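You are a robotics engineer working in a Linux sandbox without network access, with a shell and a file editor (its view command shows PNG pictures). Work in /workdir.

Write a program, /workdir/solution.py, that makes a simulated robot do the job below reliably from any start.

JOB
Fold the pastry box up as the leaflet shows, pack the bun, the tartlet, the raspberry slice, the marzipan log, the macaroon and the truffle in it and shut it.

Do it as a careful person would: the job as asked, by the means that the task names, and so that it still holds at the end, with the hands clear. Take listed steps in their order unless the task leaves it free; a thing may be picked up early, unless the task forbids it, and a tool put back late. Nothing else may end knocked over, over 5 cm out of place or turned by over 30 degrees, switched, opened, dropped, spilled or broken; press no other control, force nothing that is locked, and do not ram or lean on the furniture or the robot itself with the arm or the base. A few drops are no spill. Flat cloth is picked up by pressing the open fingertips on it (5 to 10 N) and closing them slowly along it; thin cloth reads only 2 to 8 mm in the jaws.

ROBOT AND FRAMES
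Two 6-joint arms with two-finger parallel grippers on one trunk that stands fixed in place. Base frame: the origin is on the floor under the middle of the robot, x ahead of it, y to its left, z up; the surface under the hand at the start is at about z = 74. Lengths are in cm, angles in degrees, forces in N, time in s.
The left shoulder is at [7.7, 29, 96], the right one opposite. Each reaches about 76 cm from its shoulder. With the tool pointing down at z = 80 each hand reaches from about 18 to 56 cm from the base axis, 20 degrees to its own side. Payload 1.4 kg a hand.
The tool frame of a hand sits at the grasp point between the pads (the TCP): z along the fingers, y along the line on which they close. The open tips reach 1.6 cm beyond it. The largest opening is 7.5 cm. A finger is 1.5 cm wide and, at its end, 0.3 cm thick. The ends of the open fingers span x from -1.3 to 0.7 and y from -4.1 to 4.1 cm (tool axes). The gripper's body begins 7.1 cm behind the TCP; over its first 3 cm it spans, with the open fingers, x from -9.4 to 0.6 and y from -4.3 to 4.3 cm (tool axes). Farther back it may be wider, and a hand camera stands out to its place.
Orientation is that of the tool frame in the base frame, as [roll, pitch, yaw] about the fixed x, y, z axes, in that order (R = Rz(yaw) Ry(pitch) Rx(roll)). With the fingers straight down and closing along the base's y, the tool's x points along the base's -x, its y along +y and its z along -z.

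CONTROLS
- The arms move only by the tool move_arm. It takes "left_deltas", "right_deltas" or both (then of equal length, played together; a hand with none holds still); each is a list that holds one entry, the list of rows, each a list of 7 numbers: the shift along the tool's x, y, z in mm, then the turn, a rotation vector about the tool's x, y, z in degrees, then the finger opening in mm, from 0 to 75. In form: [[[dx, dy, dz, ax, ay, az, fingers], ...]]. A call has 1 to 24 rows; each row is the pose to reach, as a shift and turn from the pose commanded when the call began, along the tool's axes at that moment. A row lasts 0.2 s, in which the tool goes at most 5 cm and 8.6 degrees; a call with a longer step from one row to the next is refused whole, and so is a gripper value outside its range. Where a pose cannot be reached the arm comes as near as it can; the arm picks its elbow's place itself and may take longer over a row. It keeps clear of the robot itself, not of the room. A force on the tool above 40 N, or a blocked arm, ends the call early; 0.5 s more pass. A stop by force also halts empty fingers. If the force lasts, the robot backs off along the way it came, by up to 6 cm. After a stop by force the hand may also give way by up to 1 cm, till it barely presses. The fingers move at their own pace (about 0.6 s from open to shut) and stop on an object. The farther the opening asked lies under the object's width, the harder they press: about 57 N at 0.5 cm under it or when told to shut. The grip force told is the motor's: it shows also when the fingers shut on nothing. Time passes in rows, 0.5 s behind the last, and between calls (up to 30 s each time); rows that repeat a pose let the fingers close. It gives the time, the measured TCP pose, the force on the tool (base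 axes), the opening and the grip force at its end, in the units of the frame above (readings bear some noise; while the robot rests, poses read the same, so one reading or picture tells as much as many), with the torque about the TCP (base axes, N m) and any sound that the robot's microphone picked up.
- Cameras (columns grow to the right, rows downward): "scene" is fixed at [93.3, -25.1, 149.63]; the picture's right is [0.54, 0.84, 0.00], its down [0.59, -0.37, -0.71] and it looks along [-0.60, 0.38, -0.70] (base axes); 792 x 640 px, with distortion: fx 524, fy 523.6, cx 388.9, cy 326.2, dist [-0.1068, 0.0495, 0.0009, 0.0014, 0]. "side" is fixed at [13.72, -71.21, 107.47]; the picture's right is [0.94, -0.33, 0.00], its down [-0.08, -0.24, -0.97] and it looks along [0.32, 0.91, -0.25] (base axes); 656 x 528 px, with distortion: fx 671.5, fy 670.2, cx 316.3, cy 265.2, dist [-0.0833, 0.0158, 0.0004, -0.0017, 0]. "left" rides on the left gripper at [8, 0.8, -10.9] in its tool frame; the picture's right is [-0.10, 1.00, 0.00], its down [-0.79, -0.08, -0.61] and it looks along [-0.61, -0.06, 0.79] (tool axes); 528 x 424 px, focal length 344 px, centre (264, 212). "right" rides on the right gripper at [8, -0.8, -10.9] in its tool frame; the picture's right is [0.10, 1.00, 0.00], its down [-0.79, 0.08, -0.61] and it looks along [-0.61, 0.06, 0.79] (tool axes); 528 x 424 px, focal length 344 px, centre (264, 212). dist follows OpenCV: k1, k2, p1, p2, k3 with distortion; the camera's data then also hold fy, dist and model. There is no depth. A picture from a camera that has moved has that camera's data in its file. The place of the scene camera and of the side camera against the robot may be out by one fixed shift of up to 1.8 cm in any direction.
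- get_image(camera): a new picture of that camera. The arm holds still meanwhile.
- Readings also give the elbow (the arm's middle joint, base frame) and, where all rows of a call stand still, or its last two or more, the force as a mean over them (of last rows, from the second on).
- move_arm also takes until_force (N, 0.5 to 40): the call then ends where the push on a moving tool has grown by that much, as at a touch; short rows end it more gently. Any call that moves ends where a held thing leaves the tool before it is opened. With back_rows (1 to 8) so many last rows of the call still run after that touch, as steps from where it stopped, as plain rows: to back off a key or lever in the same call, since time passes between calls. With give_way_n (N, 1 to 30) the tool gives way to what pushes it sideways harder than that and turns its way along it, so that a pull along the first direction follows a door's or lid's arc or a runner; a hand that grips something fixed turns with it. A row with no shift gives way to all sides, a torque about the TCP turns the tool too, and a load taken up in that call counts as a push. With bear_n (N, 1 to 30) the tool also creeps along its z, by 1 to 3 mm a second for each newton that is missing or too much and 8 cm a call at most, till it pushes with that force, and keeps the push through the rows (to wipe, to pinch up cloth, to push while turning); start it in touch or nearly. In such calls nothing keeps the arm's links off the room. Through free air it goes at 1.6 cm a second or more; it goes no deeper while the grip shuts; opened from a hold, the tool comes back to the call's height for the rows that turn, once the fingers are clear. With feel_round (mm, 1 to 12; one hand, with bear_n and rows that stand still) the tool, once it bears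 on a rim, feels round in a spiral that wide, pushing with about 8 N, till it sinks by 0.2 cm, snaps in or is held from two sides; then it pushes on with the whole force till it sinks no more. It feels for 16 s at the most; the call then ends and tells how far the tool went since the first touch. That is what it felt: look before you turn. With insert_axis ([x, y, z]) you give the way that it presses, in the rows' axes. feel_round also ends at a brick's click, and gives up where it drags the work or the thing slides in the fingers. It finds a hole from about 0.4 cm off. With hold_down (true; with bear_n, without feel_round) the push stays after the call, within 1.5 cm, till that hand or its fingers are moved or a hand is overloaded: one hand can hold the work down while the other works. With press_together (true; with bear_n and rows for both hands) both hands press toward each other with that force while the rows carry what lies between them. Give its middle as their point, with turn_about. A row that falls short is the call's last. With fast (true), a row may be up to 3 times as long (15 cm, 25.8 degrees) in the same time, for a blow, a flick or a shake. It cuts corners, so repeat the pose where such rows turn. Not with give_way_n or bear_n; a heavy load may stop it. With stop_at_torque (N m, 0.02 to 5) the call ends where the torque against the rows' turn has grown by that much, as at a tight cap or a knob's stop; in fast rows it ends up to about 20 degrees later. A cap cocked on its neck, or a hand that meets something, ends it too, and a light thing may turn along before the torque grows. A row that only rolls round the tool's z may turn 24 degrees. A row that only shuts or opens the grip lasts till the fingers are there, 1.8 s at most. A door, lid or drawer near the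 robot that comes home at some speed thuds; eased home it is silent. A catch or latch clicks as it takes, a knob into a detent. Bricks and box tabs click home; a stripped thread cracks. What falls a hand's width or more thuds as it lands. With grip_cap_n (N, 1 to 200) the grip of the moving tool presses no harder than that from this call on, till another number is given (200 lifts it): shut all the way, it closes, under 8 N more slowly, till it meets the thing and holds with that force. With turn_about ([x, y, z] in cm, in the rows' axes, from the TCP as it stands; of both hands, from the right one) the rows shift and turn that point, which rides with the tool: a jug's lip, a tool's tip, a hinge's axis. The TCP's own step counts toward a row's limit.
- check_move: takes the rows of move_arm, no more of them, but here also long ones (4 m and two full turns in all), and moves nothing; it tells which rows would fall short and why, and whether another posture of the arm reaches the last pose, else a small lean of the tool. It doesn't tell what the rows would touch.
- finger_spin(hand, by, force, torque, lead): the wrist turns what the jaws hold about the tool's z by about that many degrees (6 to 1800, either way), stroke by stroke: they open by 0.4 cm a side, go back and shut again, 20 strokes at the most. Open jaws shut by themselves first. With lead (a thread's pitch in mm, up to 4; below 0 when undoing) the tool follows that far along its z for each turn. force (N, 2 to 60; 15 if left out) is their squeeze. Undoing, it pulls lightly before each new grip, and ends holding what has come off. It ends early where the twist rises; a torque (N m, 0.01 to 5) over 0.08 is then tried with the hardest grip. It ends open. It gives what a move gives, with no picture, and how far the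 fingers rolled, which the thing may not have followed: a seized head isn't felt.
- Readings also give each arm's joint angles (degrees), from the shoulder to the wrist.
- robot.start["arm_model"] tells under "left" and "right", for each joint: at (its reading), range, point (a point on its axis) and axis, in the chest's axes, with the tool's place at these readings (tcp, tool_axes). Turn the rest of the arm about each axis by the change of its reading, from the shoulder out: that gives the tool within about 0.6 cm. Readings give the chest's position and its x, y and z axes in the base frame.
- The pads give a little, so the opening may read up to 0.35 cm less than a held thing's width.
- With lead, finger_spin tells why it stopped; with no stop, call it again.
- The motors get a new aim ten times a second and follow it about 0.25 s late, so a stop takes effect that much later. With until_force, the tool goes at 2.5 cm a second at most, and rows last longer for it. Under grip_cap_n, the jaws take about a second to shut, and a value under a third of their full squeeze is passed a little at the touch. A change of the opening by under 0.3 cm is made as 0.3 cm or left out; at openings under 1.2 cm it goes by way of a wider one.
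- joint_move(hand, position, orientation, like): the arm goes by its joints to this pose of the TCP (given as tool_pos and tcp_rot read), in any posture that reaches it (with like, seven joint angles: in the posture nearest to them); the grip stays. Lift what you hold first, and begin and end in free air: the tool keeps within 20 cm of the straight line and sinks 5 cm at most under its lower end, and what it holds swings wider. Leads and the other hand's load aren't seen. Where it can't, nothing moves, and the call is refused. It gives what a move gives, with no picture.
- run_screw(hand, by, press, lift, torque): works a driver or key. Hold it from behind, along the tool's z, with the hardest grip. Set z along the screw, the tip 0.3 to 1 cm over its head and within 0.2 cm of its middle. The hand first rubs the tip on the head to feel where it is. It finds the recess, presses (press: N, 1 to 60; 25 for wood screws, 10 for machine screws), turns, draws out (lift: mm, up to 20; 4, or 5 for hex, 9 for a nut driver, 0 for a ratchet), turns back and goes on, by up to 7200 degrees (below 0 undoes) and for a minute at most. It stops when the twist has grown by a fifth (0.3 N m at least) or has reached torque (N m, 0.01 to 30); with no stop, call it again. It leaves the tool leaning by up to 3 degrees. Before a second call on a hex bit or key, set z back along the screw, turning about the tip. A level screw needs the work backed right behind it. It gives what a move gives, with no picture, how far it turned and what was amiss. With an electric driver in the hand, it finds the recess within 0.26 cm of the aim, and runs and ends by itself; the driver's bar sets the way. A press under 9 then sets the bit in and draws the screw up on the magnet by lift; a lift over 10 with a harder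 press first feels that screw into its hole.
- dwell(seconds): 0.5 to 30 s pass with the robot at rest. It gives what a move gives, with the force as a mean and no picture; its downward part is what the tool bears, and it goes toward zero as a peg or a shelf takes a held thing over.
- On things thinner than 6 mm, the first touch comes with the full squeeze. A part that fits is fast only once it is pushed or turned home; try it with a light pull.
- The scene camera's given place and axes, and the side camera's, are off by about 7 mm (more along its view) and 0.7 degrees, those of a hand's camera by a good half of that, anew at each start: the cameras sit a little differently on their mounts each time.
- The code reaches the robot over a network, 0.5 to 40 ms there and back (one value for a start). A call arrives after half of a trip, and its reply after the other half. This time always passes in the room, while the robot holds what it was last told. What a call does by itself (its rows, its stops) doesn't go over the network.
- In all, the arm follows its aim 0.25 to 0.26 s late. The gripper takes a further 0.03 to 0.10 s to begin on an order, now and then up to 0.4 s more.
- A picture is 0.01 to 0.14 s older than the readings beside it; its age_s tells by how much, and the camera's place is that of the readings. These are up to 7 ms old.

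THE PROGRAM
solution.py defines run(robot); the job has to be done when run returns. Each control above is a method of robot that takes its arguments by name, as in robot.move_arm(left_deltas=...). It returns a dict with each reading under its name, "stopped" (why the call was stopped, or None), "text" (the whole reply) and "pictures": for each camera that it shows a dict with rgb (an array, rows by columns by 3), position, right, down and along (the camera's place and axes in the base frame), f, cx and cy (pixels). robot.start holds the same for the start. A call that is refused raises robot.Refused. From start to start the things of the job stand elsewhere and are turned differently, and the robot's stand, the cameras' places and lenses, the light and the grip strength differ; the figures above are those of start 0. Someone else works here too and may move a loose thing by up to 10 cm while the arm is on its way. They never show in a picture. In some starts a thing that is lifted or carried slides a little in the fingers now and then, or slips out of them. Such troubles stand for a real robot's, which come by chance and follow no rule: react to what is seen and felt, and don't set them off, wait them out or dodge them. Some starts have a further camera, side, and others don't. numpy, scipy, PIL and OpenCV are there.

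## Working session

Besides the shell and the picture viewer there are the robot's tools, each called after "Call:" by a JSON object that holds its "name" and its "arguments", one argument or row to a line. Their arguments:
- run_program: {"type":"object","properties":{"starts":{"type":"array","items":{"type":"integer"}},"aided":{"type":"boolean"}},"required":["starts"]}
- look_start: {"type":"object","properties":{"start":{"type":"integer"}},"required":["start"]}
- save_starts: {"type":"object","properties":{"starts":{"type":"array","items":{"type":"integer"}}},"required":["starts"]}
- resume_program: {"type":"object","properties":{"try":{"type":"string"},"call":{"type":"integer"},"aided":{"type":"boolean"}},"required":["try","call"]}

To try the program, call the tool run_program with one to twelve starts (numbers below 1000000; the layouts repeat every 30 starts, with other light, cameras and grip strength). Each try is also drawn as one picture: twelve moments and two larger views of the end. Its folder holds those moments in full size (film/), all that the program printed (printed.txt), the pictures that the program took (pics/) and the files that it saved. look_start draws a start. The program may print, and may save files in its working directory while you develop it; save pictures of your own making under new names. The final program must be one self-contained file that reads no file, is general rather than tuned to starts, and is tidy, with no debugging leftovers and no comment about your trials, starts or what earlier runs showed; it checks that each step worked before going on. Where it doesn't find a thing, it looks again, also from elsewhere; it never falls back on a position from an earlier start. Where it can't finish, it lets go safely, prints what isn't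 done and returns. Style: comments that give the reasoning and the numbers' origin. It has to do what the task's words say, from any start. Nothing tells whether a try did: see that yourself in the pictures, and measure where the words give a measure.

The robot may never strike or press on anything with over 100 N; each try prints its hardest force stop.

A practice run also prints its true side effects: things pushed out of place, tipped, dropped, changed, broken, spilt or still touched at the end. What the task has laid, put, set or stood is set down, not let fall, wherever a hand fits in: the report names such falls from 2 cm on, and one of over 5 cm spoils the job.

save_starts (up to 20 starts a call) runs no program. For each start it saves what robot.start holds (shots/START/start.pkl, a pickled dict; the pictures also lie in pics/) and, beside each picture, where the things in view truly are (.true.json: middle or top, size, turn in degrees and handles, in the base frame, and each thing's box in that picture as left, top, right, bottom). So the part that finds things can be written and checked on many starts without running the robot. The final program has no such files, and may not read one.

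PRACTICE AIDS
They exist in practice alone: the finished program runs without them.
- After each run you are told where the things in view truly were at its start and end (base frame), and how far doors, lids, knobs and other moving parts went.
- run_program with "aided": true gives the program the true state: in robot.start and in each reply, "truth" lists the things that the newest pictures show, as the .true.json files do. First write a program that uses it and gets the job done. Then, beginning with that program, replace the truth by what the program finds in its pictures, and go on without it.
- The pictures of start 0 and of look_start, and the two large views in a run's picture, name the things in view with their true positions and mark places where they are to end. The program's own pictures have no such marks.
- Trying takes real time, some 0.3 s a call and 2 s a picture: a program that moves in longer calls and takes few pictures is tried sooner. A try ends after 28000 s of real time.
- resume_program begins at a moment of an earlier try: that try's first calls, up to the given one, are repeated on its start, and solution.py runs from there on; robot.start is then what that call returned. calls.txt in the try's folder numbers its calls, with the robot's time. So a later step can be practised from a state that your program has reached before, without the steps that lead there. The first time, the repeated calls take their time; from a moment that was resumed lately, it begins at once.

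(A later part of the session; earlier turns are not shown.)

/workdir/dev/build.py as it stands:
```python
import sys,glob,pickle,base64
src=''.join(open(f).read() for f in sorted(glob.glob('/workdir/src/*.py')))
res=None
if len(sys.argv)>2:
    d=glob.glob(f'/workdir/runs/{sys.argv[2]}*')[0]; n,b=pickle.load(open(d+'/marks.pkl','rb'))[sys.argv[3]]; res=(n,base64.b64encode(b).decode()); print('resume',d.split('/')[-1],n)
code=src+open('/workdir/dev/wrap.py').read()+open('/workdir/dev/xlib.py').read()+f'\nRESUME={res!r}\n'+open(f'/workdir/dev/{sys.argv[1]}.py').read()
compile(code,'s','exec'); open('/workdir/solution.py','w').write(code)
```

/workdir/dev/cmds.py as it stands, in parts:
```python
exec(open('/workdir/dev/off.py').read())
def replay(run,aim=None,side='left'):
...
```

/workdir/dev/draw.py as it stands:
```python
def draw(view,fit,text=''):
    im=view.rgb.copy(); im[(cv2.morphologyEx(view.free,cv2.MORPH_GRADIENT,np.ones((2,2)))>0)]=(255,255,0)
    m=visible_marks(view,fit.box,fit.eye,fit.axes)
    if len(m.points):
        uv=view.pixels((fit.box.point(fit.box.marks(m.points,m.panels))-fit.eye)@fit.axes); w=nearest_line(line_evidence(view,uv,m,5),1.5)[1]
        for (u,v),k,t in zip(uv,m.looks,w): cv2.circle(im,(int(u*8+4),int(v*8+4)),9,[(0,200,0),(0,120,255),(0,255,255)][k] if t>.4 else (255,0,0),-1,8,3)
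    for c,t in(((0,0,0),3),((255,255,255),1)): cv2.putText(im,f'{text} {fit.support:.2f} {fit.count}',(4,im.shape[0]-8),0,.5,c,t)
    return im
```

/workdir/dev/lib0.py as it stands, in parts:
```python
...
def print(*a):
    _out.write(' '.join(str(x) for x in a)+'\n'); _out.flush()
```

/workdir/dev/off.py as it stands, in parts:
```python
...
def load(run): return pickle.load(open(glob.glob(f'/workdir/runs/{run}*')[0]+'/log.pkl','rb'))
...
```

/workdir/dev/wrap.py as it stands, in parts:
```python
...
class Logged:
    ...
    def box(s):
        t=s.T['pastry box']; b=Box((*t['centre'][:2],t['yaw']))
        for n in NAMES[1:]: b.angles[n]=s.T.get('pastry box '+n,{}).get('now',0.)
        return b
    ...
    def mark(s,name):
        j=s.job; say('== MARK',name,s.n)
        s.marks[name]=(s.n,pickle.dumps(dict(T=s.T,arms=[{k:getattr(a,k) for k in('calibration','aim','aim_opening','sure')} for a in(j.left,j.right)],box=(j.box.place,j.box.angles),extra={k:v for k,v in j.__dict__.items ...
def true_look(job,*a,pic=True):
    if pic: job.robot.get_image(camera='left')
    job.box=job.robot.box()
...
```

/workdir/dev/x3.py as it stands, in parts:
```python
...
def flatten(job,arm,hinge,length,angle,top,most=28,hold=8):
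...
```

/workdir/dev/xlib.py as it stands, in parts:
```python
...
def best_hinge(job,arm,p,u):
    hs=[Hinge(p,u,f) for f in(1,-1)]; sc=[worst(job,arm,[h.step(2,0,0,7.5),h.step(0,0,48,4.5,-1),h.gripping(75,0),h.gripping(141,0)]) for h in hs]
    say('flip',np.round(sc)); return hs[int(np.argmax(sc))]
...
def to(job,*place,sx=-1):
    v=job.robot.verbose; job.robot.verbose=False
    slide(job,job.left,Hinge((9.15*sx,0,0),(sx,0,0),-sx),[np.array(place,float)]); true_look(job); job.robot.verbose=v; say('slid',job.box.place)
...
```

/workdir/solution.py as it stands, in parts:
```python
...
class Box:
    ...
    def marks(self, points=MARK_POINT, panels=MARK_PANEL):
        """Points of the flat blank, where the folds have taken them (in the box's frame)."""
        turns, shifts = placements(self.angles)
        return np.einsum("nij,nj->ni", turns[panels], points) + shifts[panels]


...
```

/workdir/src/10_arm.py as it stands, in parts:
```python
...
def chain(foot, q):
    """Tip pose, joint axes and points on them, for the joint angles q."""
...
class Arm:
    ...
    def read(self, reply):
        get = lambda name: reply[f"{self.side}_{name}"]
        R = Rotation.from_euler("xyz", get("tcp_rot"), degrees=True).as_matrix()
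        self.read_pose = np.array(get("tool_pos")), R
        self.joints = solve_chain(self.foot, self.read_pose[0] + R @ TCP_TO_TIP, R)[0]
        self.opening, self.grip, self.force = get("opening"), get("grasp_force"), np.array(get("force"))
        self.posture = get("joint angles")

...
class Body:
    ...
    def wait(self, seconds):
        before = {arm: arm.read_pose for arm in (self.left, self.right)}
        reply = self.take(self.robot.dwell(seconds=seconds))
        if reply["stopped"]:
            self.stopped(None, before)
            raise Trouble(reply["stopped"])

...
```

View /tmp/m.png

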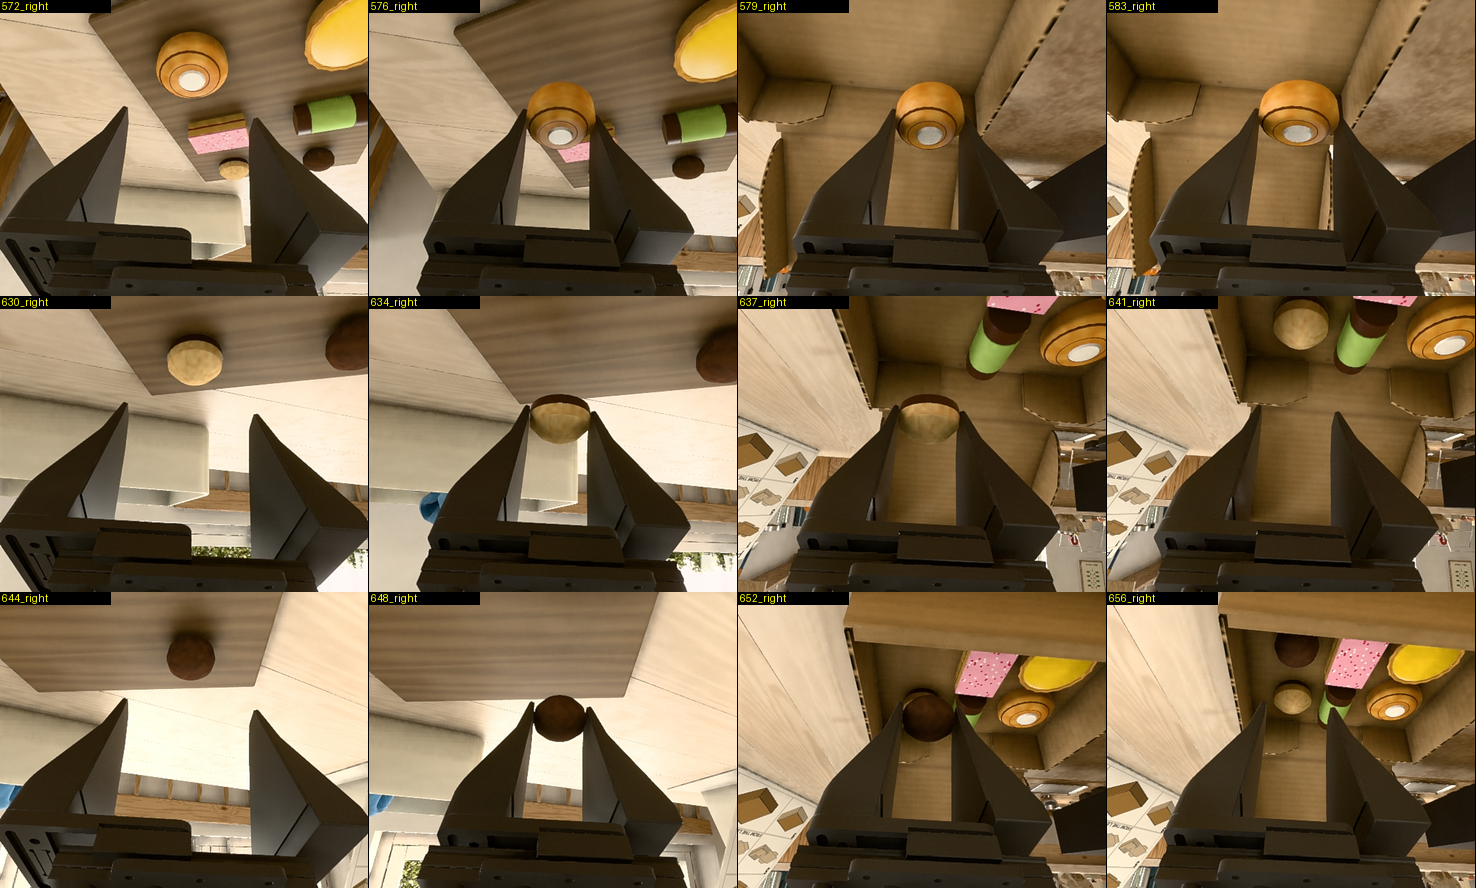

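```bash
cd /workdir
cat > /tmp/a.py <<'E'
exec(open('/workdir/dev/off.py').read())
rows=pickle.load(open(glob.glob('/workdir/runs/058*')[0]+'/checks.pkl','rb'))
from collections import Counter
print(Counter(re.sub(r'[\d.]+','#',t)[:150] for q,t in rows).most_common(6))
foot=np.array([6,30,95.99]); out=[]
for q,t in rows:
    tip,R,ax,pts=chain(foot,q); bad='body' in t
    cam=tip+R@[9,0.8,-12.5]; out.append((bad,*tip,*cam,*pts[4],*pts[3],*(tip+R@[-4.4,0,-11])))
A=np.array(out); print(A[:,0].sum())
print(A[A[:,0]>0][:,1:].round(0).astype(int)[:30])
G=A[A[:,0]==0]; G=G[np.argsort(G[:,4])][:12]; print(G[:,1:].round(0).astype(int))
E
python /tmp/a.py
```

```text
[('every row is in reach', 146), ("left hand would fall short: row # (row #: the arm would meet the robot's body; short by # cm and # degrees; no clear posture reaches the last pose fro", 92), ('left hand would fall short: row # (row #: joint # at its end (# is at the shoulder); short by # cm and # degrees; another posture of the arm reaches t', 11), ("left hand would fall short: row # (row #: the arm would meet the robot's body; short by # cm and # degrees; another posture of the arm reaches the las", 5), ('left hand would fall short: row #, # (row #: joint # at its end (# is at the shoulder); short by # cm and # degrees; no clear posture reaches the last', 4), ('left hand would fall short: row #, # (row #: joint # at its end (# is at the shoulder); short by # cm and # degrees; another posture of the arm reache', 1)]
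97.0
[[ 20  26  66  16  17  78  27  24  83  29  23  91  26  26  77]
 [ 27  24  69  18  32  78  22  22  87  20  23  94  25  21  80]
 [ 25  21  73  16  15  83  26  22  91  25  23  99  27  23  84]
 [ 19  11  74  24  18  87  13   8  91  13   9  99  15   8  84]
 [ 22  14  68  14  10  81  22  21  86  20  22  93  23  20  79]
 [ 30  55  68  31  43  78  19  51  82  16  47  88  22  54  76]
 [ 21  26  82  18  37  93  19  25 101  18  25 108  20  24  94]
 [ 18  24  67   9  29  79  20  22  86  19  23  93  20  22  79]
 [ 14   7  81  14  19  90   9   8  99   9  10 106  11   6  92]
 [ 24   8  72  17   9  86  29   3  89  30   2  96  29   5  82]
 [ 16  19  78  13  27  91  14  13  95  14  13 103  16  14  88]
 [ 19  44  77  11  50  89  20  40  95  19  40 103  21  41  88]
 [ 17  36  82   3  34  88  10  39  99   9  38 106  14  39  93]
 [ 26  45  68  16  42  79  26  49  86  25  49  93  27  49  79]
 [ 16  46  80  13  55  92  19  43  98  19  44 105  18  42  91]
 [ 25  32  80  28  26  94  19  36  97  18  36 105  20  36  90]
 [ 16   4  73   6  12  83  11   1  91  11   2  99  14   1  85]
 [ 20  43  76   9  44  87  20  36  93  18  35 101  21  38  87]
 [ 16  21  81   8  30  91  21  30  97  22  30 104  21  26  91]
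 [ 14  43  77   2  42  86  11  48  95  12  49 102  14  47  88]
 [ 17  39  66  12  43  80  24  34  83  25  35  90  22  35  76]
 [ 17  27  76  19  39  85  22  28  94  24  28 101  20  26  87]
 [ 19  54  67  17  44  78  23  56  85  22  56  92  22  57  78]
 [ 20  24  74  23  38  81  20  29  92  20  29 100  20  25  86]
 [ 21  17  71  15  26  82  29  25  86  30  25  93  28  21  79]
 [ 16   8  78   3   5  85  12   3  96  13   2 103  15   5  89]
 [ 16  15  73   9  21  85  12   8  90  12   7  97  14   9  83]
 [ 17  38  70  15  29  83  18  42  88  18  43  96  18  42  81]
 [ 22  20  78  22  28  91  18  15  96  17  15 103  19  15  89]
 [ 24  14  76  26  23  89  23   9  94  23  10 102  23  10  87]]
[[ 17  49  73   6  55  82  18  55  91  19  57  98  19  53  84]
 [ 15  57  68   8  47  78   8  60  85   8  59  92  11  60  78]
 [ 21  53  77   8  53  85  18  57  95  18  57 103  21  56  89]
 [ 17  55  78  10  56  92  22  65  94  23  67 101  22  62  87]
 [ 22  50  74  10  50  84  21  43  91  18  41  98  23  45  85]
 [ 17  44  77  11  38  89  20  48  95  20  48 102  20  48  88]
 [ 21  52  75  11  52  87  24  54  94  24  54 101  25  54  87]
 [ 25   8  77  13   7  87  25   7  95  25   8 103  27   8  88]
 [ 25  45  81  14  47  91  20  36  97  17  34 103  23  38  91]
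 [ 20  53  70  15  59  83  20  46  88  19  45  95  21  47  80]
 [ 20   4  81  15  11  94  26   2  99  26   2 106  25   2  92]
 [ 19  46  79  15  36  90  18  48  97  17  47 105  19  49  90]]
```

```bash
cd /workdir; cat > /tmp/a.py <<'E'
exec(open('/workdir/dev/off.py').read())
rows=pickle.load(open(glob.glob('/workdir/runs/058*')[0]+'/checks.pkl','rb'))
foot=np.array([6,30,95.99]); P=[];bad=[];Q=[]
for q,t in rows:
    if 'its end' in t: continue
    tip,R,ax,pts=chain(foot,q); bad.append('body' in t); Q.append(q)
    P.append([tip+R@[8,0.8,-12.5],tip+R@[-4.4,4,-10],tip+R@[-4.4,-4,-10],pts[4],pts[3]])
P=np.array(P); bad=np.array(bad); Q=np.array(Q)
def clear(th):
    r=np.array([th[0],th[1],th[1],th[2],th[2]])
    d=np.stack([P[...,0]-15,abs(P[...,1])-th[3],abs(P[...,2]-87)-2],-1); slab=np.linalg.norm(np.maximum(d,0),axis=-1)+np.minimum(d.max(-1),0)
    cyl=np.linalg.norm(np.stack([np.maximum(np.linalg.norm(P[...,:2]-foot[:2],axis=-1)-th[4],0),np.maximum(87-P[...,2],0)],-1),axis=-1)
    return (np.minimum(slab,cyl)-r).min(1)
from scipy.optimize import differential_evolution as de
f=lambda th:(3*np.log1p(np.exp(2*clear(th)[bad])).sum()+np.log1p(np.exp(-2*clear(th)[~bad])).sum())
res=de(f,[(0,8),(0,10),(0,10),(35,55),(3,16)],seed=0,maxiter=60); print(res.x,res.fun); c=clear(res.x)
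print(np.sort(c[bad])[-10:],np.sort(c[~bad])[:25])
for i in np.argsort(np.where(bad,-c,9))[:5]: print(c[i].round(1),P[i].round().astype(int).tolist(),Q[i].round())
E
python /tmp/a.py
```

```text
[ 5.02  6.08  6.76 44.51  4.89] 211.79145706055738
[-0.06 -0.04  0.02  0.04  0.73  1.18  1.78  2.11  2.16  2.65] [-5.57 -4.64 -4.23 -4.22 -3.66 -3.01 -2.72 -2.67 -2.31 -2.24 -2.18 -1.96 -1.93 -1.93 -1.83 -1.65 -1.44 -1.4  -1.24 -1.22 -1.22 -1.13 -0.8  -0.71 -0.7 ]
2.6 [[17, 17, 78], [23, 29, 77], [28, 24, 74], [27, 24, 83], [29, 23, 91]] [-16.  43.  51. -78.  12.  64.]
2.2 [[18, 36, 78], [30, 33, 79], [27, 26, 77], [26, 28, 86], [24, 29, 93]] [  -5.   33.   67. -116.    9.  -27.]
2.1 [[17, 45, 78], [18, 58, 77], [26, 56, 76], [23, 56, 85], [22, 56, 92]] [ 57.  43.  37. -83.   9.  14.]
1.8 [[14, 41, 77], [19, 52, 80], [25, 49, 76], [24, 46, 85], [23, 45, 92]] [  42.   38.   55. -104.   34.    8.]
1.2 [[17, 42, 79], [25, 52, 77], [30, 45, 79], [26, 49, 86], [25, 49, 93]] [ 44.  37.  45. -87. -14.  -8.]
```

```bash
cd /workdir; sed -n '/^RESUME/,$p' runs/040*/solution.py | cut -c1-200 | tail -n +2; grep -v NOTE runs/040*/out.txt | cut -c1-120 | head -64; echo; sed -n '/^RESUME/,$p' runs/046*/solution.py | tail -n +2 | head -0; grep -v xxx runs/046*/out.txt | cut -c1-150
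```

```text
def hk(job): return job.box.angles['wall top']+job.box.angles['inner wall']
def main(job):
    L=job.left; r=job.robot; true_look(job)
    h=Hinge((-2,-12.96,0),(0,-1,0),-1)
    for k in range(4):
        a=hk(job)
        if a>38: break
        try: pinch_up(job,L,h,5.37,a,top=46,inside=1.3,slack=-.3 if a<15 else .4,squeeze=7)
        except Trouble: rise(job,L)
        true_look(job,pic=False); r.mark(f'hook {k}')
    overfold(job,L,h,5.37,hk(job),118,least=2.2); true_look(job)
    r.mark('hook')
163 l -2.0,-15.4,0.95 z-0,1 o7.50 g0 f-3,1,2 rS=83 rFE=75 rBE=73 lS=80 lFE=82 lBE=82 @41.9,29.1,1.0 t0
164 l -2.1,-15.6,-0.68 z0,2 o7.50 g0 f1,-0,23
165 l -2.1,-15.2,-0.69 z-0,2 o6.76 g5 f-3,2,23
166 l -2.1,-14.8,-0.72 z-0,3 o6.60 g13 f-1,-3,22
167 l -2.1,-14.6,0.03 z0,-11 o6.48 g5 f-0,-6,22 T=10 I=9
168 l -2.1,-14.6,0.03 z0,-11 o6.48 g5 f-0,-6,22
169 l -2.1,-14.4,0.67 z0,-22 o6.32 g4 f0,-3,20 T=20 I=14
170 l -2.1,-14.4,0.67 z0,-22 o6.32 g3 f1,-3,20
171 l -2.1,-14.1,1.26 z0,-34 o6.08 g4 f-1,0,17 T=33
172 l -2.1,-14.1,1.26 z0,-34 o6.08 g4 f-0,0,18
173 l -2.1,-14.0,1.52 z-0,-44 o5.55 g0 f0,2,18 T=14 I=-1
174 l -2.1,-14.3,2.30 z-0,-46 o5.64 g0 f-1,-0,3
175 l -2.2,-14.8,1.92 z-0,-1 o7.47 g0 f-6,4,2
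== MARK hook 0 175
176 l -2.0,-15.4,1.00 z-0,2 o7.47 g0 f-2,2,2
177 l -2.1,-15.3,-0.69 z0,1 o7.47 g0 f-3,1,22
178 l -2.1,-15.1,-0.67 z-0,2 o6.76 g4 f-0,0,22
179 l -2.1,-14.7,-0.73 z-0,3 o6.60 g14 f-0,-5,23
180 l -2.0,-14.8,0.03 z0,-11 o5.80 g6 f1,-5,23 T=25 I=6
181 l -2.0,-14.8,0.04 z0,-11 o5.80 g6 f1,-5,21
182 l -2.0,-14.7,0.63 z0,-22 o5.70 g0 f-0,-0,18 T=34 I=10
183 l -2.0,-15.1,1.14 z-0,-24 o5.70 g0 f5,-1,-0 T=15 I=1
184 l -2.2,-14.8,1.81 z0,-1 o7.50 g0 f-4,2,0
== MARK hook 1 184
185 l -2.2,-15.3,1.01 z0,1 o7.50 g0 f-6,3,2
186 l -2.3,-15.1,0.70 z-0,2 o7.50 g0 f-5,2,1
187 l -2.1,-15.4,-0.69 z0,2 o7.50 g0 f-1,0,23
188 l -2.1,-15.0,-0.68 z-0,2 o6.76 g3 f-3,2,23
189 l -2.1,-14.6,-0.73 z-0,2 o6.57 g12 f-2,-3,22
190 l -2.0,-14.7,0.06 z0,-11 o5.92 g6 f1,-2,20 T=27 I=7
191 l -2.0,-14.7,0.06 z0,-11 o5.92 g6 f2,-3,20
192 l -2.0,-15.0,0.57 z-0,-22 o5.24 g6 f1,-0,17 T=34 I=11
193 l -2.0,-15.0,0.57 z-0,-22 o5.24 g5 f0,-0,17
194 l -2.2,-15.0,0.91 z0,-33 o4.87 g4 f2,2,19 T=41 I=12 @41.9,29.5,1.0 t0
195 l -2.2,-15.0,0.90 z0,-33 o4.87 g4 f1,1,18
196 l -2.1,-14.6,1.23 z-0,-44 o4.80 g1 f0,0,18 T=53 rFE=74
197 l -2.1,-15.1,1.97 z-0,-46 o4.80 g0 f-1,0,3 F=1 T=36 I=3 lFE=81 lBE=81
198 l -2.2,-15.2,1.73 z-0,-1 o7.47 g0 f-7,4,1 F=-0 T=23 I=0 @41.8,29.8,1.0 t0
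== MARK hook 2 198
199 l -2.1,-15.0,1.01 z-0,1 o7.47 g0 f1,1,2
200 l -2.1,-15.0,0.86 z-0,2 o7.47 g0 f1,-1,1
201 l -2.3,-15.0,-0.68 z-0,2 o7.47 g0 f-2,1,23
202 l -2.3,-14.7,-0.68 z-0,2 o6.76 g4 f-3,4,24 @41.8,29.5,1.0 t0
203 l -2.2,-14.5,-0.71 z-1,3 o6.23 g10 f1,-4,22
204 l -2.2,-14.8,0.09 z-0,-11 o5.49 g5 f1,0,17 T=37 I=5
205 l -2.2,-14.8,0.10 z-0,-11 o5.46 g6 f1,-0,18
206 l -2.2,-14.7,0.48 z-0,-22 o5.05 g1 f1,0,18 T=46 I=8
207 l -2.2,-14.7,0.49 z-0,-22 o5.05 g0 f1,1,18
208 l -2.2,-14.4,0.91 z-0,-33 o4.99 g0 f-1,1,18 T=55 I=10
209 l -2.2,-14.4,0.91 z-0,-33 o4.99 g0 f-0,1,19
210 l -2.2,-14.0,1.30 z-0,-44 o4.96 g0 f-1,0,18 T=64
211 l -2.2,-14.1,1.29 z-0,-44 o4.96 g0 f-1,1,19
212 l -2.1,-15.1,1.94 z0,-47 o5.02 g0 f4,2,0 T=36 I=1 @41.8,30.1,1.0 t0
213 l -1.9,-15.2,1.75 z-0,-1 o7.50 g0 f-4,2,-0 @41.7,30.3,0.0 t0
== MARK hook 3 213
214 l -2.3,-16.9,4.85 z-0,24 o4.31 g0 f-5,5,1
215 l -2.1,-16.7,4.47 z-0,25 o4.31 g0 f-2,3,2
216 l -2.2,-14.4,0.71 z-0,24 o4.31 g0 f4,-3,-0
217 l -2.4,-14.0,1.50 z-0,26 o0.22 g58 f-0,2,-2 F=2 T=53 I=8 @41.8,30.6,0.0 t0
218 l -2.3,-12.3,1.15 z0,-27 o0.19 g58 f1,-3,4 F=0 T=106 I=10 @42.0,30.4,-1.0 t0
219 l -2.3,-12.3,1.16 z0,-27 o0.19 g58 f0,-1,4 T=107 I=10
220 l -2.3,-13.4,7.47 z-0,-0 o4.00 g0 f7,-3,-1 F=1 T=62 I=1 @41.9,30.1,0.0 t0
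== MARK hook 221

274 r 0.3,-6.1,5.76 z0,58 o7.50 g1 f1,-5,2 F=93 T=54 I=1 rS=81 rFE=104 rBE=73 lS=79 lFE=105 lBE=81 @34.2,19.5,-10.0 t0
275 r 0.2,-6.2,5.19 z0,58 o6.76 g2 f-2,-10,6
276 r 0.3,-5.7,4.22 z-0,32 o5.64 g1 f-2,-13,5 F=92 T=68 I=12 rFE=109 lS=84 lFE=109
277 r 0.3,-5.7,3.59 z-1,22 o4.96 g7 f-1,-11,10 T=83 rFE=110 lS=90
278 r 0.3,-5.8,3.85 z1,40 o6.01 g2 f3,-1,1 F=90 T=78 I=3 rFE=90 lS=87 lFE=99
279 r 0.3,-5.7,3.19 z1,31 o5.46 g2 f-4,-14,5 T=89 I=7 lS=90 lFE=97
   NOTE 280 ['stopped in row 8 (right hand): the held thing left the tool; the commanded pose is now the measured one']
280 r 0.4,-6.0,2.69 z0,21 o4.74 g4 f1,2,-2 T=98 I=13 lS=90 lFE=92
281 r 0.3,-6.0,2.50 z1,18 o4.74 g3 f-0,-7,6 I=15 lFE=91 @34.3,19.8,-9.0 t0
   NOTE 282 ['stopped in row 2 (right hand): the held thing left the tool; the commanded pose is now the measured one']
282 r 0.3,-6.1,2.51 z1,16 o4.50 g4 f-1,0,1 I=19 lFE=90
   NOTE 283 ['stopped in row 3 (right hand): the held thing left the tool; the commanded pose is now the measured one']
283 r 0.4,-6.2,2.38 z2,14 o4.28 g3 f1,-0,0 I=23 @34.4,20.3,-9.0 t0
   NOTE 284 ['stopped in row 5 (right hand): the held thing left the tool; the commanded pose is now the measured one']
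284 r 0.5,-6.3,2.20 z1,11 o4.03 g3 f-0,-1,1 I=29 @34.5,21.0,-9.0 t0
   NOTE 285 ['stopped in row 3 (right hand): the held thing left the tool; the commanded pose is now the measured one']
285 r 0.4,-6.3,2.06 z1,9 o3.88 g4 f1,1,0 I=33 @34.7,21.5,-9.0 t0
286 r 0.4,-6.2,1.77 z2,8 o3.88 g2 f-2,-5,8 @34.9,21.9,-9.0 t0
287 r 0.5,-6.6,0.16 z2,5 o3.10 g2 f3,4,5 I=55 @34.9,21.9,-10.0 t0
288 r 0.6,-7.0,0.07 z2,5 o2.60 g13 f3,5,6 F=89 T=97 I=61
== MARK low 288
289 r 0.6,-8.0,0.31 z1,1 o0.87 g48 f1,3,1 F=90 T=75 I=105 B=-1 lS=89 @34.1,20.6,-11.0 t1
   NOTE 291 ['heard: click, click']
291 r 0.3,-8.5,1.16 z-0,-0 o2.36 g0 f3,7,-2 T=81 I=98 B=-0 @33.9,20.3,-11.0 t0
292 r 0.6,-7.1,7.78 z0,0 o5.95 g0 f4,7,-0
== MARK scooped 293
```

```bash
cd /workdir; cut -c1-130 runs/043*/out.txt | head -24; echo; cut -c1-130 runs/045*/out.txt | head -30; sed -n '/^RESUME/,$p' runs/045*/solution.py | tail -n +2 | cut -c1-200
```

```text
231 l -1.9,2.6,1.59 z0,-28 o0.00 g44 f-2,-1,2 T=62 I=1 rS=82 rFE=74 rBE=73 lS=80 lFE=81 lBE=81 @34.1,19.3,-10.0 t0
232 l -2.3,2.4,1.70 z-0,-28 o0.00 g44 f-4,-2,3
233 l -2.0,2.7,-0.36 z0,-28 o0.00 g45 f-3,-0,14
234 r 0.3,-16.4,6.33 z0,27 o4.00 g0 f0,-0,3
235 r 0.1,-16.2,6.22 z-0,27 o4.00 g0 f3,3,-2
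236 r 0.1,-14.3,2.49 z-0,27 o0.19 g58 f-2,-2,2 T=61
237 r 0.1,-14.2,2.61 z-0,27 o0.19 g58 f-4,-6,-0
238 r 0.0,-13.6,3.78 z0,15 o0.19 g58 f-5,-9,-2 F=12 T=63 I=-0
239 r 0.1,-12.8,4.62 z0,4 o0.19 g58 f0,-0,-3 F=20 T=66
240 r 0.1,-12.3,5.35 z0,0 o0.19 g59 f4,2,-3 F=29 T=61
241 r 0.1,-11.8,5.91 z0,-0 o0.19 g58 f-6,-14,-4 F=37 T=55 I=-2 rFE=75
242 r 0.1,-11.2,6.45 z0,-1 o0.19 g58 f-6,-15,-3 F=46 T=47 I=-3 rFE=77
243 r 0.1,-11.2,6.50 z0,-1 o0.22 g58 f-2,-7,-2
244 r -0.3,-12.9,9.17 z-0,4 o4.00 g0 f0,2,-1 F=24 T=60 I=0
== MARK raised 245
246 r 0.1,-13.4,5.40 z0,40 o7.50 g0 f0,0,3 rFE=75
247 r -0.1,-12.5,3.75 z-0,40 o7.50 g0 f-1,-2,1
248 r 0.2,-9.8,4.60 z-0,41 o7.50 g0 f-1,-6,2 F=22
249 r 0.3,-9.7,4.66 z0,42 o7.50 g0 f2,-10,6
250 r 0.3,-10.0,4.01 z1,47 o7.50 g0 f4,-13,4 F=13 T=61 @34.3,20.3,-9.0 t0
251 r 0.3,-10.8,3.36 z1,49 o4.80 g3 f4,-13,4 F=17 @34.4,20.7,-9.0 t0
253 r -0.1,-8.9,2.29 z1,26 o4.25 g1 f-2,-6,-2 F=42
255 r -0.2,-10.1,0.39 z1,12 o3.69 g1 f-4,-10,4 F=29
257 r -0.2,-10.3,0.97 z-0,3 o2.33 g5 f-3,-7,8 F=46 T=56 I=-1 rFE=74

268 l -1.6,2.4,1.91 z0,-28 o0.00 g44 f-2,0,3 F=52 T=63 I=2 rS=81 rFE=80 rBE=73 lS=80 lFE=82 lBE=81 @34.2,19.5,-10.0 t0
269 l -2.2,2.3,1.78 z-0,-29 o0.00 g45 f-2,-0,1
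270 l -1.9,2.7,-0.49 z0,-27 o0.00 g44 f-2,-0,22
271 r 0.2,-10.7,7.49 z0,46 o7.50 g0 f-1,-1,3
272 r -0.0,-11.0,6.98 z-0,46 o7.50 g0 f-1,-1,-1
273 r -0.2,-8.6,4.25 z-0,46 o7.50 g0 f-1,-2,2
== MARK ready 273
274 r 0.2,-6.4,5.05 z-0,48 o7.50 g0 f1,-4,-2 F=73 rFE=85 lS=78 lFE=85
275 r 0.2,-5.7,5.74 z1,53 o7.50 g1 f4,-3,-2 F=93 T=54 rFE=105 lFE=105
276 r 0.2,-5.8,5.77 z0,55 o7.50 g1 f1,-8,2
277 r 0.3,-6.0,5.64 z0,58 o7.50 g1 f1,-8,3
278 r 0.1,-6.5,5.37 z1,61 o6.32 g3 f1,-7,1 rFE=106 @34.3,19.6,-9.0 t0
279 r 0.1,-6.1,4.33 z1,50 o5.77 g2 f0,-11,0 T=61 I=5 rFE=108 lS=81 lFE=108
280 r 0.2,-6.0,4.08 z0,38 o5.24 g2 f-6,-17,6 F=92 T=70 I=9 rFE=110 lS=84 lFE=111
281 r 0.2,-6.1,3.72 z0,27 o4.43 g4 f2,-9,11 F=91 T=81 I=11 lS=89
282 r 0.3,-6.2,3.60 z-0,17 o3.81 g15 f-0,-14,14 T=85 I=15 rFE=110 lS=92
283 r 0.3,-6.5,3.72 z-1,10 o3.29 g37 f-1,-12,16 T=79 I=26 rFE=108 lFE=108
284 r 0.3,-7.4,2.63 z-0,5 o1.71 g14 f-1,-7,12 F=90 T=98 I=59 rFE=90 lS=90 lFE=90
286 r 0.3,-7.4,2.66 z-0,2 o1.64 g53 f-2,-7,10 T=98
288 r 0.3,-7.3,2.20 z0,2 o2.23 g2 f-3,-7,0 F=89 T=97
289 r 0.2,-6.9,7.53 z0,-0 o6.01 g0 f-6,-12,-1 F=53 T=62 I=31 rFE=82 lS=80 lFE=82
== MARK scooped 290
def tuck2(top, inner, z, rho, inward, down):
    _, y, height = 0.68 * way(90 + top) + rho * way(90 + top + inner) + HALF_CARD * way(top + inner) + [0, 0.15, 4.81 - z]
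    return -8.3, z, np.degrees(np.arctan2(height, y)), np.hypot(height, y), inward, down
def main(job):
    L=job.left; R=job.right; r=job.robot; true_look(job,pic=False)
    approach(job, L, hold_step(2)); act(job, L, [hold_step(0.2), hold_step(HALF_CARD - sink(20), 20)], 0.3)
    pose=lambda *a: scoop_step(-1,*a)
    def on(front,push,rad=2.0):
        _,y,z=-8.15*Y+rad*way(front)+HALF_CARD*way(front-90)
        return y,z,np.interp(front,(50,90),(46,58)),7.5,push*sin(front),-push*cos(front)*0.5
    y,z=on(52,0)[:2]
    approach(job,R,pose(y-4,z+3,46,7.5)); act(job,R,[pose(y-1.5,z,46,7.5)]); r.mark('ready')
    act(job,R,[pose(*on(52,4))],0.2)
    for a in (65,78,90): act(job,R,[pose(*on(a,11))],0.15)
    path=[on(90,11),tuck2(50,0,2,3.3,11,0),tuck2(70,0,2,3.3,11,2),tuck2(90,0,2,3.3,11,5),tuck2(90,20,2,3.3,10,9),tuck2(90,40,1.9,3.3,8,11),tuck2(90,60,1.7,3.3,5,11),tuck2(90,80,1.5,3.3,2,9)]
    for a,b in zip(path,path[1:]):
        act(job,R,[pose(*p) for p in np.linspace(a,b,6)[1:]],0.3)
    r.get_image(camera='right')
    squeeze = lambda z, down: pose(-8.3, z, 0, 1.0, 0, down)._replace(opening=0)
    act(job, R, [squeeze(1.5, 7)] * 6); r.get_image(camera='right')
    act(job, R, [pose(-9, 1.9, 0, 2.4)] * 3)
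    act(job, R, [pose(-9.5, 1.9, 0, 6)] * 3 + [pose(-9.5, 8, 0, 6)], 0.4); r.get_image(camera='right'); r.mark('scooped')
```

```bash
cd /workdir; python - <<'E'
import pickle,glob
d=glob.glob('runs/029*')[0]; m=pickle.load(open(d+'/marks.pkl','rb')); print({k:(v[0],pickle.loads(v[1])['box'][0].round(1),list(pickle.loads(v[1])['arms'][0])) for k,v in m.items()})
E
sed -n '/^RESUME/,$p' runs/029*/solution.py | tail -n +2 | cut -c1-200; grep -n "== \|MARK\|slid\|flip" runs/029*/out.txt | head -40; sed -n '/== ear/,$p' runs/029*/out.txt | cut -c1-130 | head -40
```

```text
{'left side': (71, array([41.7, 28.5, -2. ]), ['calibration', 'aim', 'aim_opening']), 'right side': (123, array([34.6, 29.1, -3. ]), ['calibration', 'aim', 'aim_opening']), 'ears': (161, array([41.9, 29.1,  1. ]), ['calibration', 'aim', 'aim_opening'])}
def worst(job,arm,steps): return min(arm.margin(*job.box.step(s)[:2]) for s in steps)
def best_hinge(job,arm,p,u):
    hs=[Hinge(p,u,f) for f in(1,-1)]; sc=[worst(job,arm,[h.step(2,0,0,7.5),h.step(0,0,48,4.5,-1),h.gripping(75,0),h.gripping(141,0)]) for h in hs]
    say('flip',np.round(sc)); return hs[int(np.argmax(sc))]
def rise(job,arm):
    p,R=arm.pose(); job.move(arm,[Step(p+UP,R,arm.aim_opening),Step(p+3*UP,R,7.5)],grip_cap_n=200)
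def flap(job,n,p,u,Ln,goal=72,top=141):
    L=job.left; r=job.robot
    say('==',n); h=best_hinge(job,L,p,u)
    for k in range(4):
        if job.box.angles[n]>17: break
        try: pinch_up(job,L,h,Ln,job.box.angles[n])
        except Trouble: rise(job,L)
        true_look(job,pic=False)
    for k in range(3):
        if job.box.angles[n]>goal: break
        overfold(job,L,h,Ln,job.box.angles[n],top); true_look(job)
    r.mark(n); return h
def side(job,n,sx,**k): return flap(job,n,(9.15*sx,0,0),(sx,0,0),4.8,**k)
def to(job,*place,sx=-1):
    v=job.robot.verbose; job.robot.verbose=False
    slide(job,job.left,Hinge((9.15*sx,0,0),(sx,0,0),-sx),[np.array(place,float)]); true_look(job); job.robot.verbose=v; say('slid',job.box.place)
def ears(job):
    L=job.left; r=job.robot
    for sx,sy in((1,1),(-1,1),(-1,-1),(1,-1)):
        sc=[worst(job,L,[ear_step(sx,sy,f,a,1,0) for a in np.linspace(0,142,12)]) for f in(1,-1)]; say('== ear',sx,sy,np.round(sc))
        fold_ear(job,L,sx,sy,(1,-1)[int(np.argmax(sc))]); true_look(job)
    r.mark('ears')
def begin(job):
    job.box=job.robot.box(); job.travel(job.right,Step(np.array([25,-35,98.]),DOWN,7.5))
    true_calibrate(job,job.left); job.robot.mark('cal')
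#MAIN
def main(job):
    true_look(job); to(job,38,29,0); side(job,'left side',-1,goal=76)
    to(job,34,29,0); side(job,'right side',1); to(job,39,29,0); ears(job); job.robot.get_image(camera='scene')
1:slid [41.1 28.6 -2. ]
2:== left side
3:flip [-2. -2.]
11:== MARK left side 71
12:slid [36.3 28.9  0. ]
13:== right side
14:flip [17. 17.]
59:== MARK right side 123
60:slid [38.9 29.1  0. ]
61:== ear 1 1 [-59.  17.]
70:== ear -1 1 [ 31. -58.]
78:== ear -1 -1 [ 41. -62.]
85:== ear 1 -1 [-60.   3.]
93:== MARK ears 161
== ear 1 1 [-59.  17.]
130 l 0.1,9.5,11.53 z-0,-1 o3.01 g0 f-3,-1,-0 lS=80 @38.9,29.1,0.0 t0
131 l 9.2,12.5,6.74 z-0,-1 o3.01 g0 f-5,-1,2
132 l 8.9,12.4,6.40 z-1,-0 o3.01 g0 f-5,-1,-0
133 l 9.0,12.6,0.92 z-0,-1 o0.19 g58 f-1,-1,1 rS=90 rBE=-0
134 l 4.4,9.2,0.93 z-0,0 o0.19 g58 f0,-1,4 rS=89 rBE=76
135 l 5.3,5.3,0.89 z-0,1 o0.19 g58 f2,1,4 rBE=126 @41.1,27.2,14.0 t0
136 l 5.3,5.3,0.87 z-0,1 o0.19 g58 f-1,0,4
137 l 4.6,9.1,8.04 z-1,-0 o2.01 g0 f0,1,-2 rS=83 rBE=73
== ear -1 1 [ 31. -58.]
139 l -9.2,10.2,6.80 z-0,-1 o3.01 g0 f1,-1,3
140 l -9.4,10.1,6.64 z-1,-0 o3.01 g0 f-2,-1,0
141 l -9.6,10.1,0.93 z0,-0 o0.19 g58 f-0,-0,2 lS=90 @41.6,27.2,13.0 t0
142 l -7.2,8.4,0.91 z1,1 o0.19 g58 f-1,-1,7 lS=88 lBE=76
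143 l -7.8,5.9,0.91 z0,1 o0.19 g58 f3,-1,5 lS=89 lBE=139 @41.1,27.3,11.0 t0
144 l -7.8,5.9,0.91 z0,1 o0.19 g58 f2,-1,4
145 l -7.9,7.4,8.31 z-1,-0 o2.01 g0 f1,0,-3 lS=80 lBE=82
== ear -1 -1 [ 41. -62.]
147 l -9.2,-10.1,6.96 z-0,-1 o3.01 g0 f0,-1,1
148 l -9.4,-10.3,0.84 z-0,-1 o0.19 g58 f-0,1,1 lS=90 @41.1,27.3,12.0 t0
149 l -6.9,-8.6,0.79 z0,-1 o0.22 g58 f2,-0,2 lFE=75
150 l -7.7,-6.3,1.01 z1,-1 o0.22 g58 f3,-2,4 lFE=138 @41.2,27.4,13.0 t1
151 l -7.7,-6.3,1.00 z1,-1 o0.22 g58 f2,-1,4
152 l -7.5,-7.7,8.48 z-1,-0 o2.01 g0 f-6,4,-1 lS=80 lFE=82 @41.1,27.2,12.0 t0
== ear 1 -1 [-60.   3.]
154 l 8.8,-12.6,7.05 z-0,-1 o3.01 g0 f0,0,1
155 l 9.0,-12.5,6.51 z-0,-1 o3.01 g0 f5,-3,-0
156 l 9.2,-12.5,1.12 z0,-1 o0.19 g58 f-3,1,1 rS=90 rFE=0
157 l 4.5,-9.1,1.06 z-1,-1 o0.22 g58 f-3,0,4 rFE=77
158 l 5.5,-5.2,1.03 z-2,-1 o0.22 g58 f-5,-1,7 rS=89 rFE=127 @41.7,29.3,0.0 t0
159 l 5.5,-5.1,1.08 z-2,-1 o0.22 g58 f-0,-1,5
160 l 5.0,-9.0,8.46 z-1,-1 o2.01 g0 f-1,0,-2 rS=83 rFE=75 @41.9,29.1,1.0 t0
== MARK ears 161
```

```bash
cd /workdir; cat dev/x4.py > dev/x3.py; cat >> dev/x3.py <<'E'
def main(job):
    L=job.left; R=job.right; r=job.robot; true_look(job)
    h=best_hinge(job,L,(9.15,0,0),(1,0,0))
    flatten(job,L,h,4.8,job.box.angles['right side'],160); true_look(job); job.wait(1)
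    to(job,39,27,0,sx=1)
    h=best_hinge(job,L,(-9.15,0,0),(-1,0,0))
    flatten(job,L,h,4.8,job.box.angles['left side'],167); true_look(job); job.wait(1)
    r.mark('sides')
E
python dev/build.py x3 029 'right side'
```

```text
resume 029_start13 123
```

Call:
{"name": "resume_program", "arguments": {
  "try": "029_start13",
  "call": 123,
  "aided": true
}}

```text
start 13: the program ran to its end; ended at 348 s after 30 calls; force stops 1, the hardest at 40 N; side effects: none; picture: runs/059_start13/film.png
truly, at the start (base frame, cm): pastry box middle [45.7, 24.9, 74.1], turned -1.0 degrees; bun middle [53.2, -25.6, 75.8], turned 120.0 degrees; pastry box inside top [45.7, 25.0, 74.3], turned -1.0 degrees; tartlet middle [48.4, -17.3, 75.6], turned 120.0 degrees; raspberry slice middle [60.6, -21.3, 75.7], turned 120.0 degrees; marzipan log middle [55.7, -13.0, 75.9], turned 120.0 degrees; macaroon middle [67.9, -17.0, 75.9], turned 120.0 degrees; truffle middle [63.1, -8.7, 75.9], turned 120.0 degrees; pastry box left front ear middle [33.9, 14.4, 74.1], turned to -0.0 degrees (shut 90.0, open 0.0); pastry box inner wall middle [45.3, 8.9, 74.1], turned to -0.0 degrees (shut 90.0, open 0.0); pastry box wall top middle [45.3, 11.5, 74.1], turned to -0.0 degrees (shut 90.0, open 0.0); pastry box front wall middle [45.4, 14.3, 74.1], turned to -0.0 degrees (shut 90.0, open 0.0); pastry box left side middle [34.1, 25.2, 74.1], turned to 0.0 degrees (shut 90.0, open 0.0); pastry box right front ear middle [57.0, 13.8, 74.1], turned to -0.0 degrees (shut 90.0, open 0.0); pastry box left back ear middle [34.4, 35.7, 74.1], turned to 0.0 degrees (shut 90.0, open 0.0); pastry box right side middle [57.2, 24.6, 74.1], turned to 0.0 degrees (shut 90.0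, open 0.0)
truly, at the end (base frame, cm): pastry box middle [41.9, 27.4, 74.1], turned 1.0 degrees; bun middle [53.2, -25.6, 75.8], turned 120.0 degrees; pastry box inside top [41.9, 27.6, 74.3], turned 1.0 degrees; tartlet middle [48.4, -17.3, 75.6], turned 120.0 degrees; raspberry slice middle [60.6, -21.3, 75.7], turned 120.0 degrees; marzipan log middle [55.7, -13.0, 75.9], turned 120.0 degrees; macaroon middle [67.9, -17.0, 75.9], turned 120.0 degrees; truffle middle [63.1, -8.7, 75.9], turned 120.0 degrees; pastry box left side middle [32.4, 27.3, 76.5], turned to 81.3 degrees (shut 90.0, open 0.0); pastry box left back ear middle [32.2, 37.8, 76.5], turned to -0.8 degrees (shut 90.0, open 0.0); pastry box left front ear middle [32.4, 16.5, 76.5], turned to -0.8 degrees (shut 90.0, open 0.0); pastry box back wall middle [41.7, 38.0, 74.2], turned to 0.1 degrees (shut 90.0, open 0.0); pastry box front wall middle [42.0, 16.8, 74.2], turned to 0.1 degrees (shut 90.0, open 0.0); pastry box wall top middle [42.0, 14.1, 74.2], turned to 0.0 degrees (shut 90.0, open 0.0); pastry box right side middle [51.3, 27.5, 76.5], turned to 82.4 degrees (shut 90.0, open 0.0); pastry box inner wall middle [42.1, 11.4, 74.2], turned to -0.0 degrees (shut 90.0, open 0.0)
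truly, parts that move: pastry box left front ear turns from 90 (shut) to 0 (open) degrees: -0 at the start, -6.3 to 0.3 on the way, -0.8 at the end; pastry box inner wall turns from 90 (shut) to 0 (open) degrees: -0 at the start, -0 to -0 on the way, -0 at the end; pastry box wall top turns from 90 (shut) to 0 (open) degrees: -0 at the start, -0 to 0.1 on the way, 0 at the end; pastry box front wall turns from 90 (shut) to 0 (open) degrees: -0 at the start, -0 to 1 on the way, 0.1 at the end; pastry box left side turns from 90 (shut) to 0 (open) degrees: 0 at the start, 0 to 137.6 on the way, 81.3 at the end; pastry box right front ear turns from 90 (shut) to 0 (open) degrees: -0 at the start, -10.6 to 1.3 on the way, -1 at the end; pastry box left back ear turns from 90 (shut) to 0 (open) degrees: 0 at the start, -6.3 to 0.2 on the way, -0.8 at the end; pastry box right side turns from 90 (shut) to 0 (open) degrees: 0 at the start, 0 to 139.6 on the way, 82.4 at the end
```

```bash
cd /workdir; cat runs/059*/out.txt | cut -c1-160
```

```text
flip [12. 14.]
125 l 5.1,-0.9,10.37 z2,-1 o7.10 g0 f4,-0,-0 rS=83 rFE=-1 rBE=-1 lS=78 @34.6,29.1,-3.0 t0
126 l 7.6,-0.3,6.00 z3,-1 o7.10 g0 f1,0,2
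127 l 7.8,-0.2,5.88 z3,-1 o7.10 g0 f-0,-0,2
128 l 7.3,0.1,-0.29 z3,0 o6.51 g0 f1,-0,18
129 l 6.6,0.0,0.42 z17,0 o5.55 g0 f1,0,16 rS=97
130 l 5.7,0.1,0.64 z28,-0 o4.43 g0 f-1,0,18 rS=116
131 l 5.4,-0.0,0.39 z28,-0 o3.50 g0 f-0,1,17 rS=134
132 l 5.6,0.1,0.29 z30,0 o2.29 g4 f3,-1,11 rS=138 rFE=-5 rBE=-6
133 l 5.6,0.1,0.26 z30,0 o2.29 g4 f3,-0,12 rS=139 rFE=-7 rBE=-7
134 l 9.3,-0.1,5.80 z9,-1 o6.82 g0 f-0,1,-2 rS=83 rFE=-1 rBE=-1 @32.6,29.5,-5.0 t0
136 l 9.3,-0.1,5.80 z9,-1 o6.82 g0 f-0,0,-1
slid [38.5 27.3  0. ]
flip [4. 3.]
143 l -8.1,-0.2,5.88 z-3,-1 o7.47 g0 f-1,-1,2 @38.5,27.3,0.0 t0
144 l -8.1,-0.1,5.90 z-3,-0 o7.47 g0 f-0,-0,2
145 l -8.1,0.0,-0.18 z-4,-0 o6.85 g0 f-4,1,19
146 l -7.3,-0.0,0.40 z-15,-0 o5.77 g0 f-4,3,19 lS=93
147 l -6.3,-0.0,0.75 z-30,-1 o4.34 g0 f-4,1,17 lS=119
148 l -6.0,-0.0,0.51 z-30,-0 o3.35 g2 f-2,0,17 lS=135 lFE=-2 lBE=-2
149 l -7.2,-0.1,0.27 z-34,-1 o1.77 g5 f-5,0,15 lS=138 lFE=-6 lBE=-6 @38.4,27.3,-1.0 t0
150 l -7.2,-0.1,0.26 z-34,-1 o1.77 g5 f-4,0,15
151 l -11.3,0.1,5.87 z-11,-0 o6.76 g0 f-0,-2,-3 lS=81 lFE=-1 lBE=-1 @41.9,27.4,1.0 t0
153 l -11.3,0.1,5.92 z-11,-0 o6.76 g0 f0,-0,-2
== MARK sides 153
```

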